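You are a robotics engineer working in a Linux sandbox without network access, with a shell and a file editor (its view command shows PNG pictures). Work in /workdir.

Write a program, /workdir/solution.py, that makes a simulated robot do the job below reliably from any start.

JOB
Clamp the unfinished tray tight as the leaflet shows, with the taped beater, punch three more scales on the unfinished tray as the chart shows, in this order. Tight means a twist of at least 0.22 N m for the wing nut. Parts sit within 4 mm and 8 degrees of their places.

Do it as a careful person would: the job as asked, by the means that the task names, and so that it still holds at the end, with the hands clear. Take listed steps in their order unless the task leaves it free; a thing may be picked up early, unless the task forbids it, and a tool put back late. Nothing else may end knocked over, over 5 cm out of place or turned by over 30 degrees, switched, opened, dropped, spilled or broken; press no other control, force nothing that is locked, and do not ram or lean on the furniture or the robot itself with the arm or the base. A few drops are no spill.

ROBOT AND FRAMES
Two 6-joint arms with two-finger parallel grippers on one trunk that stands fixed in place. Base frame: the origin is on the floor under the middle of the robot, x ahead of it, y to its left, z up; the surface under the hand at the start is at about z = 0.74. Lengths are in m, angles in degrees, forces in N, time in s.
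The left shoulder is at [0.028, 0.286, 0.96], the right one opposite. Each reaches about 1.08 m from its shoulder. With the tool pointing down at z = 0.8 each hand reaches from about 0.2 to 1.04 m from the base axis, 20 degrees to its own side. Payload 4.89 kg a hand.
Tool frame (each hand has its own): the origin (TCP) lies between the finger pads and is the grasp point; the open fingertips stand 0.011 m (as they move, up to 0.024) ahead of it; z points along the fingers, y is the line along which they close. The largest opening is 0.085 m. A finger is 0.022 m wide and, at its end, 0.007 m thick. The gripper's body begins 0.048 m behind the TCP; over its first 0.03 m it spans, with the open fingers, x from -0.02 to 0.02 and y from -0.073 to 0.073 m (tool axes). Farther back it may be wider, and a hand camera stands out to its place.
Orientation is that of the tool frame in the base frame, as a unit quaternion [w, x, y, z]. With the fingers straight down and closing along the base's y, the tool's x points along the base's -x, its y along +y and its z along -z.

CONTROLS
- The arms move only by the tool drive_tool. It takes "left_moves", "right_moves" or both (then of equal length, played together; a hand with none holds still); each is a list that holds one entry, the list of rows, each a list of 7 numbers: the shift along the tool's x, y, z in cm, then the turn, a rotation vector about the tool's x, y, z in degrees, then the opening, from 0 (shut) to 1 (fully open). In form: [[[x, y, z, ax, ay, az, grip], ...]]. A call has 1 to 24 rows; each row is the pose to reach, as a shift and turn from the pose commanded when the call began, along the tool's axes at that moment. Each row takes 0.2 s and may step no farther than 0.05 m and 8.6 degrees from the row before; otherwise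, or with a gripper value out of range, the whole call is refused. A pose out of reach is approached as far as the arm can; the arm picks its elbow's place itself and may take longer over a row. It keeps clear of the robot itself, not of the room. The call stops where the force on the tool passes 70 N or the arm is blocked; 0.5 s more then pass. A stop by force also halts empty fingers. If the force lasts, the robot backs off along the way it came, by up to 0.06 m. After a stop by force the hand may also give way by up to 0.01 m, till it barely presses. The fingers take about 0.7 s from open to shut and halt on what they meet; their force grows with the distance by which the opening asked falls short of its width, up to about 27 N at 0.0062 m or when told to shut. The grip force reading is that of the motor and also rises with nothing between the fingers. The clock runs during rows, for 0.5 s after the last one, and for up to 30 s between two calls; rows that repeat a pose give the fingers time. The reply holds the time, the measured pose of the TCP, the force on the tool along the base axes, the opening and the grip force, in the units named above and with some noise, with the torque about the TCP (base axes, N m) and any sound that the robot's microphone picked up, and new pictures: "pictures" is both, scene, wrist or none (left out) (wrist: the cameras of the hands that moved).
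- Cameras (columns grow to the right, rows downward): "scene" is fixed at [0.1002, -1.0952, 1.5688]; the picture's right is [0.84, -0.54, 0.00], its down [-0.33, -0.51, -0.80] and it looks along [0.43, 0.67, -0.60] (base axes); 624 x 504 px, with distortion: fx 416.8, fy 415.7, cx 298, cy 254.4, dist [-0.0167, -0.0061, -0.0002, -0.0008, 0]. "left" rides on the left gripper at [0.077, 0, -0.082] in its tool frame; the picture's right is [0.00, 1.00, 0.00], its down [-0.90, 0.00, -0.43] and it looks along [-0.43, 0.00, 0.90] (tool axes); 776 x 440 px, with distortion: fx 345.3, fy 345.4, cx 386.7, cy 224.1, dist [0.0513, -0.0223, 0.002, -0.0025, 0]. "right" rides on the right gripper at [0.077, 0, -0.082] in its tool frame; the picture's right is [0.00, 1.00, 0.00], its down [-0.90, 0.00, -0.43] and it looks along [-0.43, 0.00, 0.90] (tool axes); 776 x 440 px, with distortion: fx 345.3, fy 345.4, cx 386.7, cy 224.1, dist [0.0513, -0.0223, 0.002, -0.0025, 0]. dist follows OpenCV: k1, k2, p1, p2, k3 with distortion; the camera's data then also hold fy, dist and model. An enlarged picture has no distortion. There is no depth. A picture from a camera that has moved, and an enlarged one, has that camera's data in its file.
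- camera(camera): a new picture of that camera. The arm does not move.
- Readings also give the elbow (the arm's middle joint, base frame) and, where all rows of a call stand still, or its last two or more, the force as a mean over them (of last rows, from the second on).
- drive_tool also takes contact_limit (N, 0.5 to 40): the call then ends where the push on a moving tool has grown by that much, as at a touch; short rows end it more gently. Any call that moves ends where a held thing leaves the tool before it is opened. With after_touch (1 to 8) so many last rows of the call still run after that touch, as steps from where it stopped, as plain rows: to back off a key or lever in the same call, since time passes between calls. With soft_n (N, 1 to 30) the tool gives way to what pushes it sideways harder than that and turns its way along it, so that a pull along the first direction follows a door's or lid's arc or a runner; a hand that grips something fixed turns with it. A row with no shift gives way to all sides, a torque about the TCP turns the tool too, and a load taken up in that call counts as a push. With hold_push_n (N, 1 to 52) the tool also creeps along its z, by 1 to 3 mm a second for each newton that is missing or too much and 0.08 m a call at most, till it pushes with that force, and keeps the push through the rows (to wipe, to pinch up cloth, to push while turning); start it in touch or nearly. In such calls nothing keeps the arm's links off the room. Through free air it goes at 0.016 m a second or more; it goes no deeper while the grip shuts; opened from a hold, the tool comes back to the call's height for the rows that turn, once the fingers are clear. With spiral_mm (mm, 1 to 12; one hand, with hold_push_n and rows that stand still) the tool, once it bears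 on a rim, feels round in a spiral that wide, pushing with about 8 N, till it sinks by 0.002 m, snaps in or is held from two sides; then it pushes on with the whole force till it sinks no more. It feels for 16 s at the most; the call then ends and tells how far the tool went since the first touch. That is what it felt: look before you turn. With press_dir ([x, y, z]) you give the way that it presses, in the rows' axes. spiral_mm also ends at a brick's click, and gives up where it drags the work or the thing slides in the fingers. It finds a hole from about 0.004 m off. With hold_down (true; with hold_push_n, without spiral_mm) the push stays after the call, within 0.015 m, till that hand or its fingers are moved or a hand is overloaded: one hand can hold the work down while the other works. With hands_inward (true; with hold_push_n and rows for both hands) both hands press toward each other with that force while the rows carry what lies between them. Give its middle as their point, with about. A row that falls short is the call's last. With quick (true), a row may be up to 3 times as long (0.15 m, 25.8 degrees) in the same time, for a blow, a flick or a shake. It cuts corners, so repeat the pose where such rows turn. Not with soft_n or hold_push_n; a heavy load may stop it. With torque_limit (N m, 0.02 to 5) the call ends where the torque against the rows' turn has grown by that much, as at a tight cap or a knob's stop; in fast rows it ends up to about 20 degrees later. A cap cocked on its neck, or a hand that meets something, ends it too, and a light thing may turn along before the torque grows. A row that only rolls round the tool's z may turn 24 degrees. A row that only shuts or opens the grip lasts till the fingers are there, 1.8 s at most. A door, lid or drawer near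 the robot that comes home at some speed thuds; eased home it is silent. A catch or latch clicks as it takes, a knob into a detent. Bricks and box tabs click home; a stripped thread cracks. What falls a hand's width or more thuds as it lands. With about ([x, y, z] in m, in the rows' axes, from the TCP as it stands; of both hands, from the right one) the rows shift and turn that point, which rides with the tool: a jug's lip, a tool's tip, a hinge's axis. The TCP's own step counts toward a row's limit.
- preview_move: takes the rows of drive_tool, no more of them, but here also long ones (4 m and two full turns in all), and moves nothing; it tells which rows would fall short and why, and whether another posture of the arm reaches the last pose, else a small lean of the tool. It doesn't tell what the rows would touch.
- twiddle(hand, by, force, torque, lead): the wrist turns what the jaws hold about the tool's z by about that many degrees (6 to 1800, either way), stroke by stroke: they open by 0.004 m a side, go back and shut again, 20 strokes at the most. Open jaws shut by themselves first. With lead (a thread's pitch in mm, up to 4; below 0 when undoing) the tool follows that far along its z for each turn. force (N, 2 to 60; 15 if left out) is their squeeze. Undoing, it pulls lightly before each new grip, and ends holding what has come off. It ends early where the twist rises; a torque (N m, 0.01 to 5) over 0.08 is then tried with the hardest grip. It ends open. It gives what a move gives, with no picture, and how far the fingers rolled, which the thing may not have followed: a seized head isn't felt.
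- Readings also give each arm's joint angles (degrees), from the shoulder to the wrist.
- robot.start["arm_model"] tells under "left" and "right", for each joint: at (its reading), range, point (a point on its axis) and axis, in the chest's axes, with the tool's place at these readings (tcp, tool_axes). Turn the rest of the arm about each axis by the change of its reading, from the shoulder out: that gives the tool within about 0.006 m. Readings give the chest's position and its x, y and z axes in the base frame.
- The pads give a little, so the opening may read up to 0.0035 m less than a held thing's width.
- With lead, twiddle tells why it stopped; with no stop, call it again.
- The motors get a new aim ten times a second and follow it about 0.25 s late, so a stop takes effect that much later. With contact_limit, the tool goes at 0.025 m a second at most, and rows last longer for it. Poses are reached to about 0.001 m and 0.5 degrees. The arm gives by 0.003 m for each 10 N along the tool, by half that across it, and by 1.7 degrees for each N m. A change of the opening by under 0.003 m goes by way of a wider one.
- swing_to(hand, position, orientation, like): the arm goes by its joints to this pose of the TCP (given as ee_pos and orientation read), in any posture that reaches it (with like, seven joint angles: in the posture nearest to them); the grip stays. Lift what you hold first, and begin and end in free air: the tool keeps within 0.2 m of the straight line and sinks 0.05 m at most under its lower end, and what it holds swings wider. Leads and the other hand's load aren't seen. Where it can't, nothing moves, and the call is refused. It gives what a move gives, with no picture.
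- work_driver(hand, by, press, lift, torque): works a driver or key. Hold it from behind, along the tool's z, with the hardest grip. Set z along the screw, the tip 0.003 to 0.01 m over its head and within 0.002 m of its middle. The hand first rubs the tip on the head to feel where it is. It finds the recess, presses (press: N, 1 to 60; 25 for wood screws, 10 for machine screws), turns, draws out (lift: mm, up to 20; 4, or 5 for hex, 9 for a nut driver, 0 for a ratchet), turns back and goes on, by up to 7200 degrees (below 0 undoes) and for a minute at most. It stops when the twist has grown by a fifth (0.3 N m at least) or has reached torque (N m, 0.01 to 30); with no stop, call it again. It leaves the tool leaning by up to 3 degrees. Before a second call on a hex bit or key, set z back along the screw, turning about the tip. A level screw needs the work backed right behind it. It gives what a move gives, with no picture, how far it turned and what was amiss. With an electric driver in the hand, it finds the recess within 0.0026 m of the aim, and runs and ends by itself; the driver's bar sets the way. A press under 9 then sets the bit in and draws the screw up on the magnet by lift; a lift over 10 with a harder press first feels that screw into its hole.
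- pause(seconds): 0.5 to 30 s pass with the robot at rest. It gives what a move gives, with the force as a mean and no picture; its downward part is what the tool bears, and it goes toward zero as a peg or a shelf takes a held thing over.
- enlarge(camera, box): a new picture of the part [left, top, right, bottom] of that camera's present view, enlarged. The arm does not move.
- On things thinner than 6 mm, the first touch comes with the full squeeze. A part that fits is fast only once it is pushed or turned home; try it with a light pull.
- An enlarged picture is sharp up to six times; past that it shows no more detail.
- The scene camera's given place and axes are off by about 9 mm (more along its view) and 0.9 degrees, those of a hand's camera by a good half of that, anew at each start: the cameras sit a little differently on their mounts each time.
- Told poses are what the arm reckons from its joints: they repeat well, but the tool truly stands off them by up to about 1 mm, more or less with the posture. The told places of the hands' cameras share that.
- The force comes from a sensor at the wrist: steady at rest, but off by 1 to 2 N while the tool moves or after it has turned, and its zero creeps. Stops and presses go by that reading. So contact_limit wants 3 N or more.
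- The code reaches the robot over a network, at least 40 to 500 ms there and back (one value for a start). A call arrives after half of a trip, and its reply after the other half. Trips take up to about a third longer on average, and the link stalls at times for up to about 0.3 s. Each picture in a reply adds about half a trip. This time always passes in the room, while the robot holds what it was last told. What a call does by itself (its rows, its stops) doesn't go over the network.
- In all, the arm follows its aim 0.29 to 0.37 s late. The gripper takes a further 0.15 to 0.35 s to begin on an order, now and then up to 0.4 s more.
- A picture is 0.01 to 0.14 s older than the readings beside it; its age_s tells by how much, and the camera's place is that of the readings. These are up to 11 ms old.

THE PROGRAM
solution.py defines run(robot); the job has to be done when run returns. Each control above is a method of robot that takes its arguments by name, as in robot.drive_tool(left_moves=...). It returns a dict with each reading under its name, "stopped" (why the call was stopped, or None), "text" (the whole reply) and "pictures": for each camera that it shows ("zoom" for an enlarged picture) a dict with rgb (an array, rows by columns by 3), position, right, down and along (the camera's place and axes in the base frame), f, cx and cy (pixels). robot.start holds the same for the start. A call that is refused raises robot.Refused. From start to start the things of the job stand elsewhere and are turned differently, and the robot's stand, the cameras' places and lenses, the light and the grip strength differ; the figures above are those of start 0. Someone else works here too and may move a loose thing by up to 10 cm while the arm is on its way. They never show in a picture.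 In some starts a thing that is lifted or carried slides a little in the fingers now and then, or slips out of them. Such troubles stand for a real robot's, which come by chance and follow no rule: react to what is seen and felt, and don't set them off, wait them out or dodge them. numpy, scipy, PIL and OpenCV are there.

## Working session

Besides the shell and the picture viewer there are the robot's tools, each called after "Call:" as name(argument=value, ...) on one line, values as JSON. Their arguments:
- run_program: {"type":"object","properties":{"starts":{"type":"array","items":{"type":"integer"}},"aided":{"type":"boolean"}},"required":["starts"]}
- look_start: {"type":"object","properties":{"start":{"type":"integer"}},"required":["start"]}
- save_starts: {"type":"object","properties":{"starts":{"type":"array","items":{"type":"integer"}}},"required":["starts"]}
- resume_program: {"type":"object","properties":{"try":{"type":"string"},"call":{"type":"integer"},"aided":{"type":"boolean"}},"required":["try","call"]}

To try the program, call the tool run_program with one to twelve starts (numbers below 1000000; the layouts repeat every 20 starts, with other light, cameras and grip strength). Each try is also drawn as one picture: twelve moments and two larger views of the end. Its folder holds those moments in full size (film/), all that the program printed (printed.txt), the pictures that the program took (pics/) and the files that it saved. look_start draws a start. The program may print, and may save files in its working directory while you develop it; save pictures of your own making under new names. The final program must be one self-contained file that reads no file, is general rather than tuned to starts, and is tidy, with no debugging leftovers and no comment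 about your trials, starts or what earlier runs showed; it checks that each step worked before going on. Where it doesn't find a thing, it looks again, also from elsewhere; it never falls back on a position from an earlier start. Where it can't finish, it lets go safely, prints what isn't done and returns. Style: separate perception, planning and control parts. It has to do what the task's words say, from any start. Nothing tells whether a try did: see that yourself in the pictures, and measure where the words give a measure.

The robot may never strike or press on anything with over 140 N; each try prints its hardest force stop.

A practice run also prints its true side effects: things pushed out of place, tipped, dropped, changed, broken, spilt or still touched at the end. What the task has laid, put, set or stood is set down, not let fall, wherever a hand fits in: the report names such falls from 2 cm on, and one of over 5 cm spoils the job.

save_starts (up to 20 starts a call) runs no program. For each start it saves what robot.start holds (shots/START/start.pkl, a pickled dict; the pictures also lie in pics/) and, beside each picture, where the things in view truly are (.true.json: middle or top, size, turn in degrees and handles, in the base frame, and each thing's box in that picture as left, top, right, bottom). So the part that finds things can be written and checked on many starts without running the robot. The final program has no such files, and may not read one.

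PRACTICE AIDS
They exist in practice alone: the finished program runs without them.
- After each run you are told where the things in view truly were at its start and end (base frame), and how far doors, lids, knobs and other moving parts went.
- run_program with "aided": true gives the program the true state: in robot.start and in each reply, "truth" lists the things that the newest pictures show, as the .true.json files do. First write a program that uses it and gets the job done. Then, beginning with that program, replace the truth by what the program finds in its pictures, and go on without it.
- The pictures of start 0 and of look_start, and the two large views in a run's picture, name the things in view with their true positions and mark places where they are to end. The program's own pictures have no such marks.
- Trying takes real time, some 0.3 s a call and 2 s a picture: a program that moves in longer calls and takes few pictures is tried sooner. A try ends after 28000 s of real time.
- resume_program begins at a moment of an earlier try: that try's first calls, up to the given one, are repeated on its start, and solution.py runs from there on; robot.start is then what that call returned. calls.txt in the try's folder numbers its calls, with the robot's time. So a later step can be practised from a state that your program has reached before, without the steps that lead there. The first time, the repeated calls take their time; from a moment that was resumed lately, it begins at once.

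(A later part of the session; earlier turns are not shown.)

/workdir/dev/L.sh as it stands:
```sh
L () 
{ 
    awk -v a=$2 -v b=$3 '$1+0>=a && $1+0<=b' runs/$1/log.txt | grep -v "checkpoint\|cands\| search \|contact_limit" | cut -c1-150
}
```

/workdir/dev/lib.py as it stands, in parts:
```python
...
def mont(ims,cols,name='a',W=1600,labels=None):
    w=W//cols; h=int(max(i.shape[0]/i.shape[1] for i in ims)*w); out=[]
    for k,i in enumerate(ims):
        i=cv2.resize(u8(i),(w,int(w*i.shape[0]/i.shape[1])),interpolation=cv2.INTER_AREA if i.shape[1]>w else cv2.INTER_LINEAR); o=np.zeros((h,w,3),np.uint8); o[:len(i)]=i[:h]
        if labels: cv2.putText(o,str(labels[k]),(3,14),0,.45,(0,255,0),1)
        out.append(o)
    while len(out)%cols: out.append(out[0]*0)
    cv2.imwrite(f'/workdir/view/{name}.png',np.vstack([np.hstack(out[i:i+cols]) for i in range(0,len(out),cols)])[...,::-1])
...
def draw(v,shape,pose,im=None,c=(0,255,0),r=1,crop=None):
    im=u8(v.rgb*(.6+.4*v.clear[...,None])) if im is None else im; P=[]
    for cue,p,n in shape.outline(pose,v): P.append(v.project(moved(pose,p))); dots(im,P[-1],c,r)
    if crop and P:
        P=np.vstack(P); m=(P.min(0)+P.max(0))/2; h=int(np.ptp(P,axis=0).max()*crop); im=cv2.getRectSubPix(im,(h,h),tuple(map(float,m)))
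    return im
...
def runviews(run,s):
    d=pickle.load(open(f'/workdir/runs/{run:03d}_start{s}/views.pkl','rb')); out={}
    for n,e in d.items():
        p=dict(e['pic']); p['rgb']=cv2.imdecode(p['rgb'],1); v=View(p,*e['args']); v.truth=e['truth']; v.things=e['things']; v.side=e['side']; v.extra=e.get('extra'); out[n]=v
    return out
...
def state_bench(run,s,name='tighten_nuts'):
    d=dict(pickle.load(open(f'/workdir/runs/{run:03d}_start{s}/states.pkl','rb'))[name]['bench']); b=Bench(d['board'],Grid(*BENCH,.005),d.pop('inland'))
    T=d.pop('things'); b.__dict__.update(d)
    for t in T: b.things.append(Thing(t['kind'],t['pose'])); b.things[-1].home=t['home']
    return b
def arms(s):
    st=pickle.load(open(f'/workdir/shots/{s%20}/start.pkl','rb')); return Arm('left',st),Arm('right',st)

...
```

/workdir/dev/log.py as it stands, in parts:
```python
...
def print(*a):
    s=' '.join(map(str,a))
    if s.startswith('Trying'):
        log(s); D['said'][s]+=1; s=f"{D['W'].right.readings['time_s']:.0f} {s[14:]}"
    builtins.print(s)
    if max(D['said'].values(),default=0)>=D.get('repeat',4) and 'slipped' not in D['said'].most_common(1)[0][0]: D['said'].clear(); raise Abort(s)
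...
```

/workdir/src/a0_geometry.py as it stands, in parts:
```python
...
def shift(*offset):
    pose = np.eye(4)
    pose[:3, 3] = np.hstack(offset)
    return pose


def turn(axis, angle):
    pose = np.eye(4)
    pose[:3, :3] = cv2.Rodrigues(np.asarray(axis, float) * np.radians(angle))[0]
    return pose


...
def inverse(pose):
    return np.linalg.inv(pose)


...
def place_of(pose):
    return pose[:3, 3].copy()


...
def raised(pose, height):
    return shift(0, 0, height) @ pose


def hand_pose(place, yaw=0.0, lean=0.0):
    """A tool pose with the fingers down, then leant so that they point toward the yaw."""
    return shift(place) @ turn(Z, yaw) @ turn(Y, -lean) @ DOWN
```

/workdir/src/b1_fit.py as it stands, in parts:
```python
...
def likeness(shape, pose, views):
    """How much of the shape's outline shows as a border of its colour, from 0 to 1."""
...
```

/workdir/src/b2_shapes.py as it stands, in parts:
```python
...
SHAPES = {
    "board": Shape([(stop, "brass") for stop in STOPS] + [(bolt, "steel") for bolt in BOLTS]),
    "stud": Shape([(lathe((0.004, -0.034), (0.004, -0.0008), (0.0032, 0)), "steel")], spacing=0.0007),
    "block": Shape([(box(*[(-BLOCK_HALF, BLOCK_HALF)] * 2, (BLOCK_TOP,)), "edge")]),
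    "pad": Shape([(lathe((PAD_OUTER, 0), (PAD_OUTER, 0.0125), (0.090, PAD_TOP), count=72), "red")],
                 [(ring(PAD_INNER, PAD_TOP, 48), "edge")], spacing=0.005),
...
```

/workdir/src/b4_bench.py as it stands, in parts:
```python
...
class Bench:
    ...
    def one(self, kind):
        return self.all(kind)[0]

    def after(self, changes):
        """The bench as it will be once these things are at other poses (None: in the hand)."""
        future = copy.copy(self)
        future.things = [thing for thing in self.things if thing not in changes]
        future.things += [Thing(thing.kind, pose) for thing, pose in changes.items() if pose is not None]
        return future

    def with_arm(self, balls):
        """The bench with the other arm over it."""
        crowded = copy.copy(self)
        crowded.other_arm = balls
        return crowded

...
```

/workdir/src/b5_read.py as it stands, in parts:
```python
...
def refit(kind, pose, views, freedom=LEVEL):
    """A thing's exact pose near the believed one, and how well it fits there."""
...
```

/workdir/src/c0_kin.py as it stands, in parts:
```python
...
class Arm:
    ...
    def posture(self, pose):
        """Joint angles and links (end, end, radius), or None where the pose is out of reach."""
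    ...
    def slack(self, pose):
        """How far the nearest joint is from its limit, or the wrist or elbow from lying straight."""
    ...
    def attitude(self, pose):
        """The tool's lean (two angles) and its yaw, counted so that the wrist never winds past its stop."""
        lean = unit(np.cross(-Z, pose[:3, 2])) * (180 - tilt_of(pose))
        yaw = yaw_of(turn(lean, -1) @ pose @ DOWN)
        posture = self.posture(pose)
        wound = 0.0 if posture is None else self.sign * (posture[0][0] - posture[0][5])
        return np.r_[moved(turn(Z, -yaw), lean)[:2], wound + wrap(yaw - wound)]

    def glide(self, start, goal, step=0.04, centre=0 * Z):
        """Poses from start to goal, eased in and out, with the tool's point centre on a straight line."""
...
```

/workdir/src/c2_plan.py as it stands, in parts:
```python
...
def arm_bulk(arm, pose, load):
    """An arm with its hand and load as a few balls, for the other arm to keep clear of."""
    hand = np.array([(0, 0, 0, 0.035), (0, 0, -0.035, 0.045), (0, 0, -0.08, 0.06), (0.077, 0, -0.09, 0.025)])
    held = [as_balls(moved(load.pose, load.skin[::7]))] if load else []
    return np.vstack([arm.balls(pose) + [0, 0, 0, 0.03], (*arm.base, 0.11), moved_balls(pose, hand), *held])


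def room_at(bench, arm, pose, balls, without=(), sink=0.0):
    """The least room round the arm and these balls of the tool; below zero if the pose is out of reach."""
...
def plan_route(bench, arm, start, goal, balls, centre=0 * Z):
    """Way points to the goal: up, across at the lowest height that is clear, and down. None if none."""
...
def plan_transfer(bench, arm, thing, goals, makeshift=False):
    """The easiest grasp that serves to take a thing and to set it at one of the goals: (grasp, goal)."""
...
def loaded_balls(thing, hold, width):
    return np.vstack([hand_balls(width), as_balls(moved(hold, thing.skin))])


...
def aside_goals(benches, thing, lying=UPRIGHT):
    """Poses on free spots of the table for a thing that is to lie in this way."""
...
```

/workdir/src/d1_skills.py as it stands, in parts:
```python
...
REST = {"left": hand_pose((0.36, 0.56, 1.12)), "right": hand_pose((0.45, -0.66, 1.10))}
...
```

Call:
run_program(starts=[80,81,82,83,84,85,86,87,89,90,91,92], aided=true)

```text
start 80: the program ran to its end; ended at 1179 s after 482 calls; force stops 0; side effects: none; picture: runs/048_start80/film.png
truly, at the start (base frame, m): ring pad middle [0.689, -0.206, 0.747], turned -168.0 degrees; unfinished tray middle [0.706, -0.603, 0.761], turned 170.0 degrees; clamp strap middle [0.312, -0.109, 0.746], turned 55.0 degrees; clamp strap middle [0.43, -0.456, 0.746], turned -36.0 degrees; wing nut middle [0.288, -0.004, 0.753], turned -156.0 degrees; wing nut middle [0.29, -0.404, 0.753], turned -140.0 degrees; taped beater middle [0.53, 0.135, 0.755], turned -3.0 degrees; orange punch middle [0.639, 0.03, 0.796], turned 0.0 degrees
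truly, at the end (base frame, m): 
748 the beater slipped out of the fingers.
The tray is clamped and three scales are punched.
1178.5 end calls 482 cpu 86

start 81: the program ran to its end; ended at 1148 s after 497 calls; force stops 0; side effects: none; picture: runs/048_start81/film.png
truly, at the start (base frame, m): ring pad middle [0.687, -0.353, 0.747], turned 176.0 degrees; unfinished tray middle [0.623, -0.68, 0.761], turned -95.0 degrees; clamp strap middle [0.303, -0.113, 0.746], turned -155.0 degrees; clamp strap middle [0.292, -0.262, 0.746], turned -82.0 degrees; wing nut middle [0.34, 0.051, 0.753], turned 64.0 degrees; wing nut middle [0.279, -0.402, 0.753], turned -172.0 degrees; taped beater middle [0.594, 0.044, 0.755], turned -16.0 degrees; orange punch middle [0.639, -0.07, 0.796], turned 0.0 degrees
truly, at the end (base frame, m): ring pad middle [0.454, -0.231, 0.777], turned -179.0 degrees; unfinished tray middle [0.455, -0.231, 0.805], turned -88.0 degrees; clamp strap middle [0.455, -0.052, 0.832], turned -90.0 degrees; clamp strap middle [0.455, -0.408, 0.832], turned -90.0 degrees; wing nut middle [0.455, -0.051, 0.851], turned 87.0 degrees; wing nut middle [0.455, -0.409, 0.851], turned -158.0 degrees; taped beater middle [0.594, 0.044, 0.755], turned -16.0 degrees
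The tray is clamped and three scales are punched.
1147.8 end calls 497 cpu 82

start 82: the program ran to its end; ended at 1088 s after 493 calls; force stops 0; side effects: none; picture: runs/048_start82/film.png
truly, at the start (base frame, m): ring pad middle [0.737, -0.149, 0.747], turned -91.0 degrees; unfinished tray middle [0.557, -0.542, 0.761], turned 91.0 degrees; clamp strap middle [0.375, -0.044, 0.746], turned -86.0 degrees; clamp strap middle [0.332, -0.238, 0.746], turned 92.0 degrees; wing nut middle [0.321, 0.199, 0.753], turned -148.0 degrees; wing nut middle [0.505, -0.337, 0.753], turned -8.0 degrees; taped beater middle [0.54, 0.183, 0.755], turned 167.0 degrees; orange punch middle [0.689, 0.08, 0.796], turned 0.0 degrees
truly, at the end (base frame, m): ring pad middle [0.504, -0.08, 0.777], turned -88.0 degrees; unfinished tray middle [0.505, -0.08, 0.805], turned -92.0 degrees; clamp strap middle [0.506, -0.258, 0.832], turned -90.0 degrees; clamp strap middle [0.505, 0.098, 0.832], turned 90.0 degrees; wing nut middle [0.505, 0.099, 0.851], turned 117.0 degrees; wing nut middle [0.505, -0.259, 0.851], turned -133.0 degrees; taped beater middle [0.544, 0.202, 0.755], turned 167.0 degrees
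The tray is clamped and three scales are punched.
1087.7 end calls 493 cpu 81

start 83: the program ran to its end; ended at 1055 s after 457 calls; force stops 0; side effects: none; picture: runs/048_start83/film.png
truly, at the start (base frame, m): ring pad middle [0.781, -0.31, 0.747], turned 35.0 degrees; unfinished tray middle [0.746, -0.667, 0.761], turned 164.0 degrees; clamp strap middle [0.496, -0.48, 0.746], turned 20.0 degrees; clamp strap middle [0.399, -0.279, 0.746], turned 11.0 degrees; wing nut middle [0.397, -0.091, 0.753], turned 86.0 degrees; wing nut middle [0.411, -0.418, 0.753], turned 104.0 degrees; taped beater middle [0.663, 0.094, 0.755], turned -4.0 degrees; orange punch middle [0.739, -0.02, 0.796], turned 0.0 degrees
truly, at the end (base frame, m): ring pad middle [0.556, -0.18, 0.777], turned 35.0 degrees; unfinished tray middle [0.556, -0.179, 0.805], turned -91.0 degrees; clamp strap middle [0.556, -0.358, 0.832], turned 90.0 degrees; clamp strap middle [0.556, -0.002, 0.832], turned 90.0 degrees; wing nut middle [0.555, -0.001, 0.851], turned 82.0 degrees; wing nut middle [0.555, -0.359, 0.851], turned 52.0 degrees; taped beater middle [0.663, 0.094, 0.755], turned -3.0 degrees
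truly, parts that move: light switch rocker turns from -7 (shut) to 7 (open) degrees: 7 at the start, 7 to 7 on the way, 7 at the end
108 the fingers met something on their way to the pad.
The tray is clamped and three scales are punched.
1054.6 end calls 457 cpu 76

start 84: the program ran to its end; ended at 1385 s after 580 calls; force stops 0; side effects: none; picture: runs/048_start84/film.png
truly, at the start (base frame, m): ring pad middle [0.689, -0.284, 0.747], turned -87.0 degrees; unfinished tray middle [0.648, -0.727, 0.761], turned -83.0 degrees; clamp strap middle [0.296, -0.08, 0.746], turned 115.0 degrees; clamp strap middle [0.307, -0.179, 0.746], turned -76.0 degrees; wing nut middle [0.269, 0.073, 0.753], turned -85.0 degrees; wing nut middle [0.435, -0.464, 0.753], turned 100.0 degrees; taped beater middle [0.493, 0.098, 0.755], turned 5.0 degrees; orange punch middle [0.639, -0.02, 0.796], turned 0.0 degrees
truly, at the end (base frame, m): ring pad middle [0.455, -0.18, 0.777], turned -83.0 degrees; unfinished tray middle [0.454, -0.18, 0.805], turned -92.0 degrees; clamp strap middle [0.455, -0.358, 0.832], turned 89.0 degrees; clamp strap middle [0.455, -0.001, 0.832], turned -90.0 degrees; wing nut middle [0.455, -0.001, 0.851], turned -99.0 degrees; wing nut middle [0.455, -0.359, 0.851], turned 141.0 degrees; taped beater middle [0.493, 0.108, 0.755], turned 5.0 degrees
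365 the nut slipped out of the fingers.
955 the beater is no longer where it was.
999 the beater is no longer where it was.
The tray is clamped and three scales are punched.
1385.0 end calls 580 cpu 177

start 85: the program ran to its end; ended at 1170 s after 494 calls; force stops 0; side effects: none; picture: runs/048_start85/film.png
truly, at the start (base frame, m): ring pad middle [0.72, -0.182, 0.747], turned 137.0 degrees; unfinished tray middle [0.747, -0.68, 0.761], turned -122.0 degrees; clamp strap middle [0.351, -0.114, 0.746], turned 168.0 degrees; clamp strap middle [0.349, -0.346, 0.746], turned -88.0 degrees; wing nut middle [0.339, 0.009, 0.753], turned 149.0 degrees; wing nut middle [0.393, -0.466, 0.753], turned -131.0 degrees; taped beater middle [0.577, 0.122, 0.755], turned 2.0 degrees; orange punch middle [0.689, -0.02, 0.796], turned 0.0 degrees
truly, at the end (base frame, m): ring pad middle [0.505, -0.18, 0.777], turned 139.0 degrees; unfinished tray middle [0.505, -0.18, 0.805], turned -92.0 degrees; clamp strap middle [0.505, -0.002, 0.832], turned -90.0 degrees; clamp strap middle [0.505, -0.359, 0.832], turned -90.0 degrees; wing nut middle [0.505, -0.001, 0.851], turned 83.0 degrees; wing nut middle [0.505, -0.359, 0.851], turned -160.0 degrees; taped beater middle [0.577, 0.122, 0.755], turned 2.0 degrees
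928 the beater slipped out of the fingers.
The tray is clamped and three scales are punched.
1170.3 end calls 494 cpu 85

start 86: the program ran to its end; ended at 962 s after 322 calls; force stops 0; side effects: none; picture: runs/048_start86/film.png
truly, at the start (base frame, m): ring pad middle [0.611, -0.135, 0.747], turned -169.0 degrees; unfinished tray middle [0.606, -0.553, 0.761], turned -1.0 degrees; clamp strap middle [0.266, 0.054, 0.746], turned 89.0 degrees; clamp strap middle [0.256, -0.152, 0.746], turned -132.0 degrees; wing nut middle [0.241, 0.139, 0.753], turned -39.0 degrees; wing nut middle [0.36, -0.362, 0.753], turned -7.0 degrees; taped beater middle [0.392, 0.229, 0.755], turned -1.0 degrees; clamping leaflet middle [0.841, -0.055, 0.873], turned -92.0 degrees; orange punch middle [0.589, 0.08, 0.796], turned 0.0 degrees
truly, at the end (base frame, m): ring pad middle [0.405, -0.081, 0.777], turned -171.0 degrees; unfinished tray middle [0.405, -0.079, 0.805], turned -92.0 degrees; clamp strap middle [0.405, -0.259, 0.832], turned 90.0 degrees; clamp strap middle [0.406, 0.099, 0.832], turned -90.0 degrees; wing nut middle [0.405, 0.099, 0.851], turned -62.0 degrees; wing nut middle [0.405, -0.259, 0.851], turned 50.0 degrees; taped beater middle [0.382, 0.228, 0.755], turned -1.0 degrees
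truly, parts that move: light switch rocker turns from -7 (shut) to 7 (open) degrees: 7 at the start, 7 to 7 on the way, 7 at the end
182 the strap is no longer where it was.
864 there is no clear way for the right hand.
922 there is no clear way for the right hand.
922 there is no clear way for the right hand.
922 there is no clear way for the right hand.
Not done: punch the first scale, punch the second scale, punch the third scale, put the tools back.
 962.1 ABORT
 962.1 end calls 322 cpu 1577

start 87: the program ran to its end; ended at 1154 s after 482 calls; force stops 0; side effects: none; picture: runs/048_start87/film.png
truly, at the start (base frame, m): ring pad middle [0.677, -0.089, 0.747], turned -70.0 degrees; unfinished tray middle [0.629, -0.572, 0.761], turned -153.0 degrees; clamp strap middle [0.291, 0.023, 0.746], turned -90.0 degrees; clamp strap middle [0.281, -0.15, 0.746], turned -34.0 degrees; wing nut middle [0.296, 0.118, 0.753], turned 125.0 degrees; wing nut middle [0.373, -0.381, 0.753], turned 102.0 degrees; taped beater middle [0.521, 0.182, 0.755], turned -14.0 degrees; orange punch middle [0.639, 0.08, 0.796], turned 0.0 degrees; clamping leaflet middle [0.92, -0.104, 0.873], turned -88.0 degrees
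truly, at the end (base frame, m): ring pad middle [0.454, -0.08, 0.777], turned -69.0 degrees; unfinished tray middle [0.455, -0.08, 0.805], turned -92.0 degrees; clamp strap middle [0.455, 0.099, 0.832], turned -90.0 degrees; clamp strap middle [0.456, -0.259, 0.832], turned 90.0 degrees; wing nut middle [0.455, 0.099, 0.851], turned 86.0 degrees; wing nut middle [0.455, -0.259, 0.851], turned 52.0 degrees; taped beater middle [0.526, 0.2, 0.755], turned -14.0 degrees
776 the beater slipped out of the fingers.
The tray is clamped and three scales are punched.
1154.2 end calls 482 cpu 94

start 89: the program ran to its end; ended at 1385 s after 577 calls; force stops 0; side effects: none; picture: runs/048_start89/film.png
truly, at the start (base frame, m): ring pad middle [0.772, -0.169, 0.747], turned 14.0 degrees; unfinished tray middle [0.792, -0.557, 0.761], turned -144.0 degrees; clamp strap middle [0.518, -0.408, 0.746], turned 141.0 degrees; clamp strap middle [0.425, -0.388, 0.746], turned 179.0 degrees; wing nut middle [0.393, -0.143, 0.753], turned -111.0 degrees; wing nut middle [0.379, -0.334, 0.753], turned 161.0 degrees; taped beater middle [0.644, 0.138, 0.755], turned 168.0 degrees; orange punch middle [0.739, 0.03, 0.796], turned 0.0 degrees
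truly, at the end (base frame, m): ring pad middle [0.556, -0.13, 0.777], turned 15.0 degrees; unfinished tray middle [0.554, -0.13, 0.805], turned -89.0 degrees; clamp strap middle [0.555, -0.309, 0.832], turned 90.0 degrees; clamp strap middle [0.555, 0.05, 0.832], turned -90.0 degrees; wing nut middle [0.555, 0.049, 0.851], turned -97.0 degrees; wing nut middle [0.555, -0.309, 0.851], turned 53.0 degrees; taped beater middle [0.645, 0.148, 0.755], turned 168.0 degrees
251 the fingers did not close on the strap as they should.
321 the strap slipped out of the fingers.
835 the beater is no longer where it was.
896 the beater slipped out of the fingers.
947 the beater is no longer where it was.
The tray is clamped and three scales are punched.
1384.5 end calls 577 cpu 165

start 90: the program ran to its end; ended at 1319 s after 490 calls; force stops 0; side effects: none; picture: runs/048_start90/film.png
truly, at the start (base frame, m): ring pad middle [0.688, -0.345, 0.747], turned -95.0 degrees; unfinished tray middle [0.75, -0.693, 0.761], turned -165.0 degrees; clamp strap middle [0.285, -0.216, 0.746], turned 39.0 degrees; clamp strap middle [0.284, -0.293, 0.746], turned -18.0 degrees; wing nut middle [0.309, -0.132, 0.753], turned 91.0 degrees; wing nut middle [0.372, -0.528, 0.753], turned 5.0 degrees; taped beater middle [0.477, 0.047, 0.755], turned -5.0 degrees; orange punch middle [0.639, -0.07, 0.796], turned 0.0 degrees
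truly, at the end (base frame, m): ring pad middle [0.455, -0.23, 0.777], turned -93.0 degrees; unfinished tray middle [0.455, -0.23, 0.805], turned -92.0 degrees; clamp strap middle [0.456, -0.408, 0.832], turned -90.0 degrees; clamp strap middle [0.456, -0.051, 0.832], turned -90.0 degrees; wing nut middle [0.455, -0.051, 0.851], turned 84.0 degrees; wing nut middle [0.455, -0.409, 0.851], turned 23.0 degrees; taped beater middle [0.48, 0.057, 0.755], turned -4.0 degrees
846 the beater is no longer where it was.
The tray is clamped and three scales are punched.
1318.5 end calls 490 cpu 98

start 91: the program ran to its end; ended at 1196 s after 480 calls; force stops 0; side effects: none; picture: runs/048_start91/film.png
truly, at the start (base frame, m): ring pad middle [0.668, -0.36, 0.747], turned 142.0 degrees; unfinished tray middle [0.578, -0.804, 0.761], turned -59.0 degrees; clamp strap middle [0.327, -0.508, 0.746], turned 165.0 degrees; clamp strap middle [0.303, -0.264, 0.746], turned 93.0 degrees; wing nut middle [0.29, 0.014, 0.753], turned 82.0 degrees; wing nut middle [0.434, -0.53, 0.753], turned 174.0 degrees; taped beater middle [0.515, 0.047, 0.755], turned 5.0 degrees; orange punch middle [0.639, -0.07, 0.796], turned 0.0 degrees
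truly, at the end (base frame, m): ring pad middle [0.455, -0.23, 0.777], turned 143.0 degrees; unfinished tray middle [0.455, -0.23, 0.805], turned -90.0 degrees; clamp strap middle [0.455, -0.409, 0.832], turned 90.0 degrees; clamp strap middle [0.455, -0.051, 0.832], turned 90.0 degrees; wing nut middle [0.455, -0.051, 0.851], turned 90.0 degrees; wing nut middle [0.455, -0.409, 0.851], turned -157.0 degrees; taped beater middle [0.514, 0.047, 0.755], turned 5.0 degrees
The tray is clamped and three scales are punched.
1196.0 end calls 480 cpu 78

start 92: the program ran to its end; ended at 1053 s after 461 calls; force stops 0; side effects: none; picture: runs/048_start92/film.png
truly, at the start (base frame, m): ring pad middle [0.794, -0.092, 0.747], turned -71.0 degrees; unfinished tray middle [0.866, -0.556, 0.761], turned -145.0 degrees; clamp strap middle [0.409, -0.212, 0.746], turned 165.0 degrees; clamp strap middle [0.407, -0.107, 0.746], turned 129.0 degrees; wing nut middle [0.406, 0.024, 0.753], turned 84.0 degrees; wing nut middle [0.391, -0.301, 0.753], turned -14.0 degrees; taped beater middle [0.663, 0.21, 0.755], turned 1.0 degrees; orange punch middle [0.739, 0.08, 0.796], turned 0.0 degrees
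truly, at the end (base frame, m): ring pad middle [0.554, -0.08, 0.777], turned -69.0 degrees; unfinished tray middle [0.555, -0.08, 0.805], turned -89.0 degrees; clamp strap middle [0.555, 0.098, 0.832], turned -90.0 degrees; clamp strap middle [0.554, -0.259, 0.832], turned 90.0 degrees; wing nut middle [0.555, -0.259, 0.851], turned 52.0 degrees; wing nut middle [0.555, 0.099, 0.851], turned -64.0 degrees; taped beater middle [0.665, 0.211, 0.755], turned 1.0 degrees
The tray is clamped and three scales are punched.
1052.5 end calls 461 cpu 86
```

```bash
cd /workdir; . dev/L.sh; head -2 runs/048_start86/log.txt | cut -c1-420; L 048_start86 735 965; for s in 84 89 90; do echo == $s; grep "beater" runs/048_start$s/log.txt | grep -v " load \|survey\| search" | cut -c1-175; done; ls runs/048_start80
```

```text
  52.4 survey None punch(590.1,79.2,748.0 y-0.2 t0.0) tray(605.7,-553.9,740.0 y-0.9 t0.0) pad(611.2,-135.9,740.0 y0.5 t0.0) beater(393.7,228.1,740.0 y-1.3 t0.0) strap(267.0,54.2,740.0 y89.0 t0.0) strap(257.5,-152.6,740.0 y48.3 t0.0) nut(359.8,-362.4,740.0 y173.5 t0.0) nut(240.0,139.4,740.0 y-38.5 t0.0) fronts [0.34 0.59]
 106.8 studs None (405.4,98.8,860.7 y-0.0 t0.0) (405.3,-258.9,860.7 y-0.0 t0.0) (405.3,-80.1,740.0 y-0.0 t0.0)
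 740.3    call 253 [] stopped in row 2 (right hand): the held thing left the tool; the commanded pose is now the measured one 
 743.7 tighten 254 0.42 35 | -96:0.00 -126:0.01 -147:0.06 -149:0.15 -150:0.16 -152:0.19 -155:0.24 -156:0.21 -158:0.27 -161:0.27 -163:0.31 -164:0.33 -1
 755.2   touch False left [-0.2  0.3 -0.2] F [ 0.3 -0.3 -0.3]
 755.2  nut 258 126.93144052548293 err[-0.1  0.2  0.2] yaw0.3 tilt 0.0/0
 757.1    call 260 ['torque_limit'] stopped in row 12 (right hand): the torque grew by the amount asked; the commanded pose is now the measured on 
 781.6    call 273 [] stopped in row 2 (right hand): the held thing left the tool; the commanded pose is now the measured one 
 785.0 tighten 274 0.42 35 | -32:0.00 -62:-0.01 -84:0.06 -86:0.15 -88:0.19 -90:0.20 -92:0.24 -94:0.22 -96:0.28 -98:0.30 -100:0.31 -102:0.33 -104:0.35 
 794.2   touch False left [ 0.6 -0.3  0. ] F [-0.7  0.  -0.5]
 794.2  nut 278 61.72857914632782 err[0.4 0.1 0.1] yaw-0.3 tilt 0.0/0
 796.1    call 280 ['torque_limit'] stopped in row 9 (right hand): the torque grew by the amount asked; the commanded pose is now the measured one 
 802.1    call 283 [] stopped in row 2 (right hand): the held thing left the tool; the commanded pose is now the measured one 
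 805.4 tighten 284 0.5 35 | -128:0.00 -158:0.00 -172:0.08 -173:0.26 -175:0.50 -161:-0.01
 815.4  inspect 288 tray 1.14 (405.7,-79.7,784.0 y-91.1 t0.0) err[ 0.7 -0.7  0. ] yaw0.9 tilt 0.0/0 
 856.2  confirm 292 beater 0.45 (403.5,228.5,740.0 y-0.8 t0.0) err[11.5 -0.5  0. ] yaw0.2 tilt 0.0/0 
 861.7   touch False left [ 0.7 -0.2 -0. ] F [-0.3 -0.3 -0.5]
 864.1 take 295 beater (454.3,227.7,764.1 y-0.7 t179.4) w 0.0467 cost 5 
 864.1 put 295 (460.0,-560.0,740.0 y45.0 t0.0) !there is no clear way for the right hand
 864.1 Trying again: there is no clear way for the right hand.
 868.1  load 298 beater slid [ 0. -0. -0.] 0.0 err[11.6 -0.7  0.1] yaw-0.2 tilt 0.3/0
 873.2   touch True left [ 0.6 -0.5  8.3] F [-0.4 -0.7 -2.2]
 877.7  confirm 303 beater 0.37 (393.7,228.1,740.0 y-1.3 t0.0) err[11.7  0.1  0. ] yaw-0.3 tilt 0.0/0 !the beater is no longer where it was
 877.7 put 303 (393.7,228.1,740.0 y-1.3 t0.0) !the beater is no longer where it was
 921.5  inspect 319 beater 0.57 (383.9,227.4,740.0 y-1.3 t0.0) err[ 1.9 -0.6  0. ] yaw-0.3 tilt 0.0/0 
 921.5 take 319 beater (285.3,210.5,1052.1 y-170.2 t179.6) w 0.0853 cost 5 !there is no clear way for the right hand
 921.5 Trying again: there is no clear way for the right hand.
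 921.5 take 319 beater (285.3,210.5,1052.1 y-170.2 t179.6) w 0.0853 cost 5 !there is no clear way for the right hand
 921.5 Trying again: there is no clear way for the right hand.
 921.5 take 319 beater (285.3,210.5,1052.1 y-170.2 t179.6) w 0.0853 cost 5 !there is no clear way for the right hand
 921.5 Trying again: there is no clear way for the right hand.
 962.1 ABORT
 962.1 end calls 322 cpu 1577
== 84
 954.9  confirm 379 beater 0.34 (493.3,96.6,740.0 y4.9 t0.0) err[ 0.3 -1.4  0. ] yaw-0.1 tilt 0.0/0 !the beater is no longer where it was
 954.9 take 379 beater (543.3,100.2,817.8 y-175.0 t179.8) w 0.0653 cost 5 !the beater is no longer where it was
 954.9 Trying again: the beater is no longer where it was.
 984.1  inspect 391 beater 0.54 (493.5,97.1,740.0 y5.0 t0.0) err[ 0.5 -0.9  0. ] yaw0.0 tilt 0.0/0 
 998.6  confirm 394 beater 0.34 (493.5,97.1,740.0 y5.0 t0.0) err[ 0.5 -0.9  0. ] yaw0.0 tilt 0.0/0 !the beater is no longer where it was
 998.6 take 394 beater (542.7,101.8,818.2 y5.0 t179.7) w 0.0653 cost 5 !the beater is no longer where it was
 998.6 Trying again: the beater is no longer where it was.
1033.3  inspect 407 beater 0.53 (493.6,97.2,740.0 y5.0 t0.0) err[ 0.6 -0.8  0. ] yaw0.0 tilt 0.0/0 
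1044.4  confirm 409 beater 0.68 (492.3,97.5,740.0 y5.3 t0.0) err[-0.7 -0.5  0. ] yaw0.3 tilt 0.0/0 
1050.9 take 412 beater (511.3,102.7,769.1 y-174.6 t165.9) w 0.049 cost 5 
1070.2  confirm 421 beater 0.61 (549.8,-800.4,740.0 y-44.8 t0.0) err[-1.2  0.6  0. ] yaw0.2 tilt 0.0/0 
1072.8  confirm 423 beater 0.79 (549.8,-800.3,740.0 y-44.8 t0.0) err[-1.2  0.7  0. ] yaw0.2 tilt 0.0/0 
1079.3 take 426 beater (535.6,-786.0,764.1 y135.1 t179.7) w 0.0469 cost 0 
1352.7  confirm 567 beater 0.84 (491.9,107.5,740.0 y5.2 t0.0) err[-1.1 -0.5  0. ] yaw0.2 tilt 0.0/0 
== 89
 835.2  confirm 323 beater 0.27 (641.7,139.0,740.0 y168.4 t0.0) err[-2.3  1.   0. ] yaw0.4 tilt 0.0/0 !the beater is no longer where it was
 835.2 take 323 beater (596.2,165.3,821.7 y-11.7 t166.1) w 0.0703 cost 5 !the beater is no longer where it was
 835.2 Trying again: the beater is no longer where it was.
 871.5  inspect 336 beater 0.54 (643.2,138.8,740.0 y168.3 t0.0) err[-0.8  0.8  0. ] yaw0.3 tilt 0.0/0 
 885.2  confirm 339 beater 0.51 (644.5,138.7,740.0 y168.1 t0.0) err[0.5 0.7 0. ] yaw0.1 tilt 0.0/0 
 892.1 take 342 beater (625.7,146.4,769.2 y-11.8 t166.0) w 0.0488 cost 5 
 896.2 put 344 (670.0,-740.0,740.0 y-45.0 t0.0) !the beater slipped out of the fingers
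 896.2 Trying again: the beater slipped out of the fingers.
 933.6  inspect 358 beater 0.52 (642.6,138.4,740.0 y167.9 t0.0) err[-0.4  0.4  0. ] yaw-0.1 tilt 0.0/0 
 946.6  confirm 361 beater 0.26 (642.6,138.4,740.0 y167.9 t0.0) err[-0.4  0.4  0. ] yaw-0.1 tilt 0.0/0 !the beater is no longer where it was
 946.6 take 361 beater (596.9,165.4,821.9 y-12.0 t166.0) w 0.0699 cost 5 !the beater is no longer where it was
 946.6 Trying again: the beater is no longer where it was.
 983.6  inspect 374 beater 0.52 (642.7,138.4,740.0 y167.9 t0.0) err[-0.3  0.4  0. ] yaw-0.1 tilt 0.0/0 
 997.2  confirm 377 beater 0.50 (644.1,138.7,740.0 y167.9 t0.0) err[1.1 0.7 0. ] yaw-0.1 tilt 0.0/0 
1004.0 take 380 beater (625.3,146.5,769.7 y-12.1 t166.1) w 0.0488 cost 5 
1024.3  confirm 389 beater 0.74 (670.5,-740.4,740.0 y-45.0 t0.0) err[-1.5  0.6  0. ] yaw-0.0 tilt 0.0/0 
1027.0  confirm 391 beater 0.80 (670.8,-740.3,740.0 y-44.9 t0.0) err[-1.2  0.7  0. ] yaw0.1 tilt 0.0/0 
1033.8 take 394 beater (656.8,-726.5,764.2 y135.3 t179.7) w 0.0466 cost 0 
1197.9  confirm 483 beater 0.82 (609.9,-618.9,740.0 y-44.8 t0.0) err[-1.1  0.1  0. ] yaw0.2 tilt 0.0/0 
1200.1  confirm 485 beater 0.81 (609.9,-618.4,740.0 y-44.6 t0.0) err[-1.1  0.6  0. ] yaw0.4 tilt 0.0/0 
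1206.9 take 488 beater (596.2,-604.4,764.3 y135.4 t179.5) w 0.0466 cost 0 
1351.0  confirm 564 beater 0.80 (645.5,148.0,740.0 y168.6 t0.0) err[0.5 0.  0. ] yaw0.6 tilt 0.0/0 
== 90
 846.0  confirm 302 beater 0.44 (478.6,46.5,740.0 y-4.8 t0.0) err[ 1.6 -0.5  0. ] yaw0.2 tilt 0.0/0 !the beater is no longer where it was
 846.0 take 302 beater (529.6,58.5,821.6 y174.8 t165.8) w 0.07 cost 5 !the beater is no longer where it was
 846.0 Trying again: the beater is no longer where it was.
 880.4  inspect 314 beater 0.57 (478.6,46.9,740.0 y-4.6 t0.0) err[ 1.6 -0.1  0. ] yaw0.4 tilt 0.0/0 
 891.4  confirm 316 beater 0.53 (477.1,47.3,740.0 y-4.5 t0.0) err[0.1 0.3 0. ] yaw0.5 tilt 0.0/0 
 899.5 take 319 beater (497.9,49.0,769.0 y175.8 t165.9) w 0.0489 cost 5 
 921.9  confirm 328 beater 0.59 (490.6,-799.8,740.0 y-45.0 t0.0) err[-0.4  0.2  0. ] yaw-0.0 tilt 0.0/0 
 925.4  confirm 330 beater 0.83 (490.4,-800.1,740.0 y-45.2 t0.0) err[-0.6 -0.1  0. ] yaw-0.2 tilt 0.0/0 
 933.7 take 333 beater (476.6,-785.7,764.0 y134.8 t179.7) w 0.0468 cost 0 
1281.8  confirm 478 beater 0.82 (479.7,57.1,740.0 y-4.7 t0.0) err[-0.3  0.1  0. ] yaw-0.7 tilt 0.0/0 
calls.txt
film
film.png
log.txt
pics
printed.txt
solution.py
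states.pkl
views.pkl
```

```bash
cd /workdir; cat src/c0_kin.py; cat > dev/t40.py <<'EOF'
from lib import *
ims=[];L=[]
for s,n in((86,292),(86,303),(84,379),(84,394),(89,323),(90,302)):
    v=runviews(48,s)[n]; p=[p for k,p in v.things if k=='beater'][0]; q=refit('beater',p,[v])[1]
    ims.append(draw(v,SHAPES['beater'],q)); L.append(f"{s}.{n} {likeness(SHAPES['beater'],q,[v]):.2f} {likeness(SHAPES['tape'],q,[v]):.2f}")
mont(ims,3,labels=L,W=1500)
EOF
cd dev; python t40.py; grep -n "def likeness" -A22 ../src/b1_fit.py
```

```text
# ======================================================================================
# Planning
# ======================================================================================


class Arm:
    """The build of one arm: where its links are, and what its joints read, for a tool pose."""

    UPPER, FORE, SIDE_STEP, WRIST_STEP, WRIST_TO_TOOL = 0.425, 0.392, 0.134, 0.100, 0.242

    def __init__(self, side, start):
        model = start["arm_model"][side]
        self.sign = 1 if side == "right" else -1
        self.base = np.add(model["point"][0], start["chest position"])
        self.ranges = np.delete(np.array(model["range"]), 2, axis=0)

    def posture(self, pose):
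        """Joint angles and links (end, end, radius), or None where the pose is out of reach."""
        wrist = moved(pose, -self.WRIST_TO_TOOL * Z)
        if level_gap(wrist, self.base) < self.SIDE_STEP + 0.05:
            return None
        offset = np.degrees(np.arcsin(self.SIDE_STEP / level_gap(wrist, self.base)))
        swing = bearing(wrist - self.base) - self.sign * offset
        ahead, side = heading(swing), self.sign * heading(swing + 90)
        tool_x, tool_z = pose[:3, 0], pose[:3, 2]
        step = unit(np.cross(tool_z, self.sign * side))
        knuckle = wrist - self.WRIST_STEP * step
        cuff = knuckle - self.SIDE_STEP * side
        out, up = (cuff - self.base) @ ahead, cuff[2] - self.base[2]
        fold = (out ** 2 + up ** 2 - self.UPPER ** 2 - self.FORE ** 2) / (2 * self.UPPER * self.FORE)
        if abs(fold) >= 1:
            return None
        bend = np.arccos(fold)
        lift = np.arctan2(out, up) - np.arctan2(self.FORE * np.sin(bend), self.UPPER + self.FORE * fold)
        pitch = lift + bend + np.arctan2(step[2], step @ ahead)
        roll = self.sign * np.arctan2(step @ pose[:3, 1], -step @ tool_x)
        joints = np.r_[self.sign * swing, np.degrees([lift, bend, pitch, np.arccos(tool_z @ side), roll])]
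        elbow = self.base + self.UPPER * (np.sin(lift) * ahead + np.cos(lift) * Z)
        links = [(self.base + 0.138 * side, elbow + 0.138 * side, 0.062), (elbow, cuff, 0.045),
                 (cuff - 0.02 * side, knuckle, 0.048), (knuckle - 0.025 * step, wrist, 0.048),
                 (wrist - 0.025 * tool_z, wrist + 0.09 * tool_z, 0.045)]
        return joints, links

    def slack(self, pose):
        """How far the nearest joint is from its limit, or the wrist or elbow from lying straight."""
        posture = self.posture(pose)
        if posture is None:
            return -1.0
        joints = posture[0]
        limits = np.minimum(joints - self.ranges[:, 0], self.ranges[:, 1] - joints)
        return min(limits.min() - 6, joints[2] - 15, joints[4] - 18, 162 - joints[4])

    def balls(self, pose):
        """The arm's links as balls (x, y, z, radius)."""
        ends = np.array([[(*a, radius), (*b, radius)] for a, b, radius in self.posture(pose)[1]])
        return np.linspace(ends[:, 0], ends[:, 1], 6).reshape(-1, 4)

    def own_room(self, pose, balls):
        """The least room between these balls and the arm's own upper arm, its foot, and the deck under it."""
        a, b, radius = self.posture(pose)[1][0]
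        spine = np.vstack([np.linspace(a, b, 10), np.linspace(self.base, self.base - 0.2 * Z, 5)])
        to_arm = np.linalg.norm(balls[:, None, :3] - spine, axis=2).min(1) - radius - 0.015
        to_deck = (balls[:, :3] - self.base - (0.11, np.inf, -0.16)).max(1)
        return (np.minimum(to_arm, to_deck) - balls[:, 3]).min()

    def attitude(self, pose):
        """The tool's lean (two angles) and its yaw, counted so that the wrist never winds past its stop."""
        lean = unit(np.cross(-Z, pose[:3, 2])) * (180 - tilt_of(pose))
        yaw = yaw_of(turn(lean, -1) @ pose @ DOWN)
        posture = self.posture(pose)
        wound = 0.0 if posture is None else self.sign * (posture[0][0] - posture[0][5])
        return np.r_[moved(turn(Z, -yaw), lean)[:2], wound + wrap(yaw - wound)]

    def glide(self, start, goal, step=0.04, centre=0 * Z):
        """Poses from start to goal, eased in and out, with the tool's point centre on a straight line."""
        first, change = self.attitude(start), self.attitude(goal) - self.attitude(start)
        origin, line = moved(start, centre), moved(goal, centre) - moved(start, centre)
        swing = np.linalg.norm(change[:2]) + abs(change[2])
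        length = np.linalg.norm(line) + np.radians(swing) * np.linalg.norm(centre)
        count = int(np.ceil(max(length / step, swing / min(7.5, 3 + 120 * step))))
        poses = []
        for share in (np.arange(count) + 0.5) / count if count > 1 else ():
            lean_x, lean_y, yaw = first + share * change
            poses.append(shift(origin + share * line) @ turn(Z, yaw) @ turn([lean_x, lean_y, 0], 1)
                         @ DOWN @ shift(-centre))
        return poses + [goal]


117:def likeness(shape, pose, views):
118-    """How much of the shape's outline shows as a border of its colour, from 0 to 1."""
119-    borders = [np.zeros(12)]
120-    for view in views:
121-        step = max(0.0015 / view.pixel_size(place_of(pose)), 1.6)
122-        for cue, points, normals in shape.outline(pose, view, with_curves=False):
123-            if cue in COLOURS:
124-                pixels = view.project(moved(pose, points))
125-                values, clear = across(view, view.colour(cue), pixels, normals, np.array([[-step, step]]))
126-                borders.append((values[:, 0] - values[:, 1])[clear.all(1)])
127-    return float(np.concatenate(borders).mean())
128-
129-
```

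View /workdir/view/a.png

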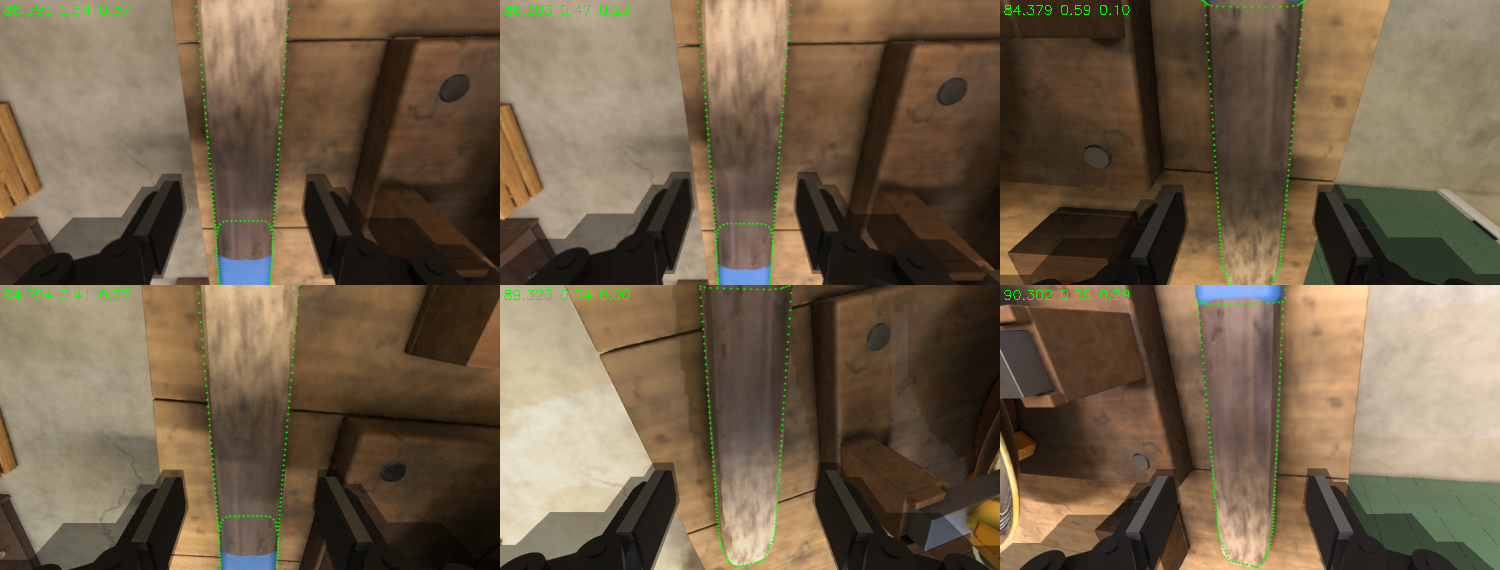

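```bash
cd /workdir/dev; cat > t41.py <<'EOF'
from lib import *
import cProfile,pstats
b=state_bench(48,86); L,R=arms(86); th=b.one('beater'); sc=b.with_arm(arm_bulk(L,REST['left'],None))
print(R.ranges.tolist(),R.base)
for x in (.444,.454):
  for yaw in (0,180):
    p=hand_pose((x,.228,.764),yaw); hold=inverse(p)@shift(x-.444,0,0)@th.pose; B=loaded_balls(th,hold,.047); s2=sc.after({th:None})
    print(x,yaw,R.posture(p)[0].round(),R.attitude(p).round(),[round(room_at(s2,R,raised(p,h),B,sink=.015),3) for h in np.arange(.05,.45,.05)])
    g=shift(.46,-.56,.74)@turn(Z,45)@inverse(hold); t0=time.time(); w=plan_route(s2,R,p,g,B,place_of(hold)); print(w and [place_of(q).round(2) for q in w],R.attitude(g).round(),time.time()-t0)
    for h in(.15,.3):
        P=R.glide(raised(p,h),raised(g,h),.025,place_of(hold))[::4]; print([round(R.slack(q)) for q in P],[round(room_at(s2,R,q,B,sink=.015),2) for q in P])
scl=b.with_arm(arm_bulk(R,REST['right'],None))
t0=time.time(); pl=plan_transfer(scl,L,th,aside_goals([b],th),True); print('left',pl and (place_of(pl[0].pose),pl[0].cost,place_of(pl[1])),time.time()-t0)
print([place_of(g).round(2) for g in aside_goals([b],th)][::3])
pr=cProfile.Profile(); pr.enable()
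for i in range(50): room_at(s2,R,raised(p,.2),B,sink=.015)
pr.disable(); print(len(B)); pstats.Stats(pr).sort_stats('cumtime').print_stats(7)
EOF
OMP_NUM_THREADS=1 python t41.py | sed 's/np.float64//g' | cut -c1-260
```

```text
[[-170.0, 170.0], [-95.0, 112.0], [2.0, 164.0], [-66.0, 273.0], [-170.0, 170.0], [-175.0, 175.0]] [ 0.0601 -0.4199  0.96  ]
0.444 0 [ 49.  50.  76. 126.  90.  49.] [ 0.  0. -0.] [0.037, (0.045), 0.013, -0.002, -0.001, -0.003, 0.005, 0.011]
None [ 0.  0. 46.] 0.9104766845703125
[57, 71, 59, 49, 41, 36, 32, 31, 32] [0.02, 0.04, 0.05, (0.09), 0.06, 0.04, 0.06, (0.12), (0.14)]
[41, 57, 70, 64, 56, 51, 48, 47, 48] [0.0, 0.09, 0.14, 0.14, 0.14, 0.14, 0.14, 0.14, 0.14]
0.444 180 [  49.   50.   76.  126.   90. -131.] [  0.   0. 180.] [0.037, (0.045), 0.013, -0.002, -0.001, -0.003, 0.005, 0.011]
None [   0.    0. -134.] 0.8313558101654053
[41, 60, 60, 49, 40, 34, 28, 25, 23, 22, 23, 25, 28, 33] [0.01, 0.03, 0.04, 0.04, 0.04, 0.07, 0.07, 0.04, 0.04, 0.04, 0.04, 0.04, 0.1, 0.14]
[41, 57, 69, 63, 55, 49, 45, 42, 40, 40, 40, 42, 45, 49] [-0.0, 0.02, 0.06, 0.13, 0.14, 0.14, 0.14, 0.14, 0.14, 0.14, 0.14, 0.14, 0.14, 0.14]
0.454 0 [ 49.  50.  75. 125.  90.  49.] [0. 0. 0.] [0.04, 0.05, 0.019, 0.004, 0.005, 0.005, 0.013, 0.021]
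[array([0.45, 0.23, 1.14]), array([ 0.49, -0.52,  1.14]), array([ 0.49, -0.52,  0.76])] [ 0.  0. 46.] 0.27503323554992676
[56, 71, 60, 50, 42, 36, 32, 31, 32] [0.03, 0.04, 0.05, (0.09), 0.06, 0.04, 0.07, (0.12), (0.14)]
[40, 56, 69, 64, 57, 51, 48, 47, 48] [0.01, 0.1, 0.14, 0.14, 0.14, 0.14, 0.14, 0.14, 0.14]
0.454 180 [  49.   50.   75.  125.   90. -131.] [  0.   0. 180.] [0.04, 0.05, 0.019, 0.004, 0.005, 0.005, 0.013, 0.021]
[array([0.45, 0.23, 1.14]), array([ 0.49, -0.52,  1.14]), array([ 0.49, -0.52,  0.76])] [   0.    0. -134.] 0.3527834415435791
[40, 59, 61, 50, 41, 34, 29, 25, 23, 23, 23, 25, 28, 33] [0.02, 0.04, 0.04, 0.04, 0.04, 0.06, 0.07, 0.04, 0.04, 0.04, 0.04, 0.04, 0.1, 0.14]
[40, 56, 68, 64, 56, 50, 45, 42, 41, 40, 41, 42, 45, 49] [0.01, 0.03, 0.07, 0.14, 0.14, 0.14, 0.14, 0.14, 0.14, 0.14, 0.14, 0.14, 0.14, 0.14]
left None 3.4408607482910156
[array([ 0.46, -0.56,  0.74]), array([ 0.43, -0.62,  0.74]), array([ 0.49, -0.77,  0.74])]
872
         52051 function calls in 0.125 seconds

   Ordered by: cumulative time
   List reduced from 105 to 7 due to restriction <7>

   ncalls  tottime  percall  cumtime  percall filename:lineno(function)
       50    0.001    0.000    0.124    0.002 /workdir/src/c2_plan.py:27(room_at)
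       50    0.004    0.000    0.073    0.001 /workdir/src/b4_bench.py:129(room)
       50    0.033    0.001    0.057    0.001 /workdir/src/b4_bench.py:112(gaps)
      150    0.008    0.000    0.030    0.000 /workdir/src/c0_kin.py:17(posture)
       50    0.004    0.000    0.024    0.000 /workdir/src/c0_kin.py:58(own_room)
       50    0.002    0.000    0.014    0.000 /workdir/src/b4_bench.py:99(blocks)
     2450    0.013    0.000    0.013    0.000 {method 'reduce' of 'numpy.ufunc' objects}
```

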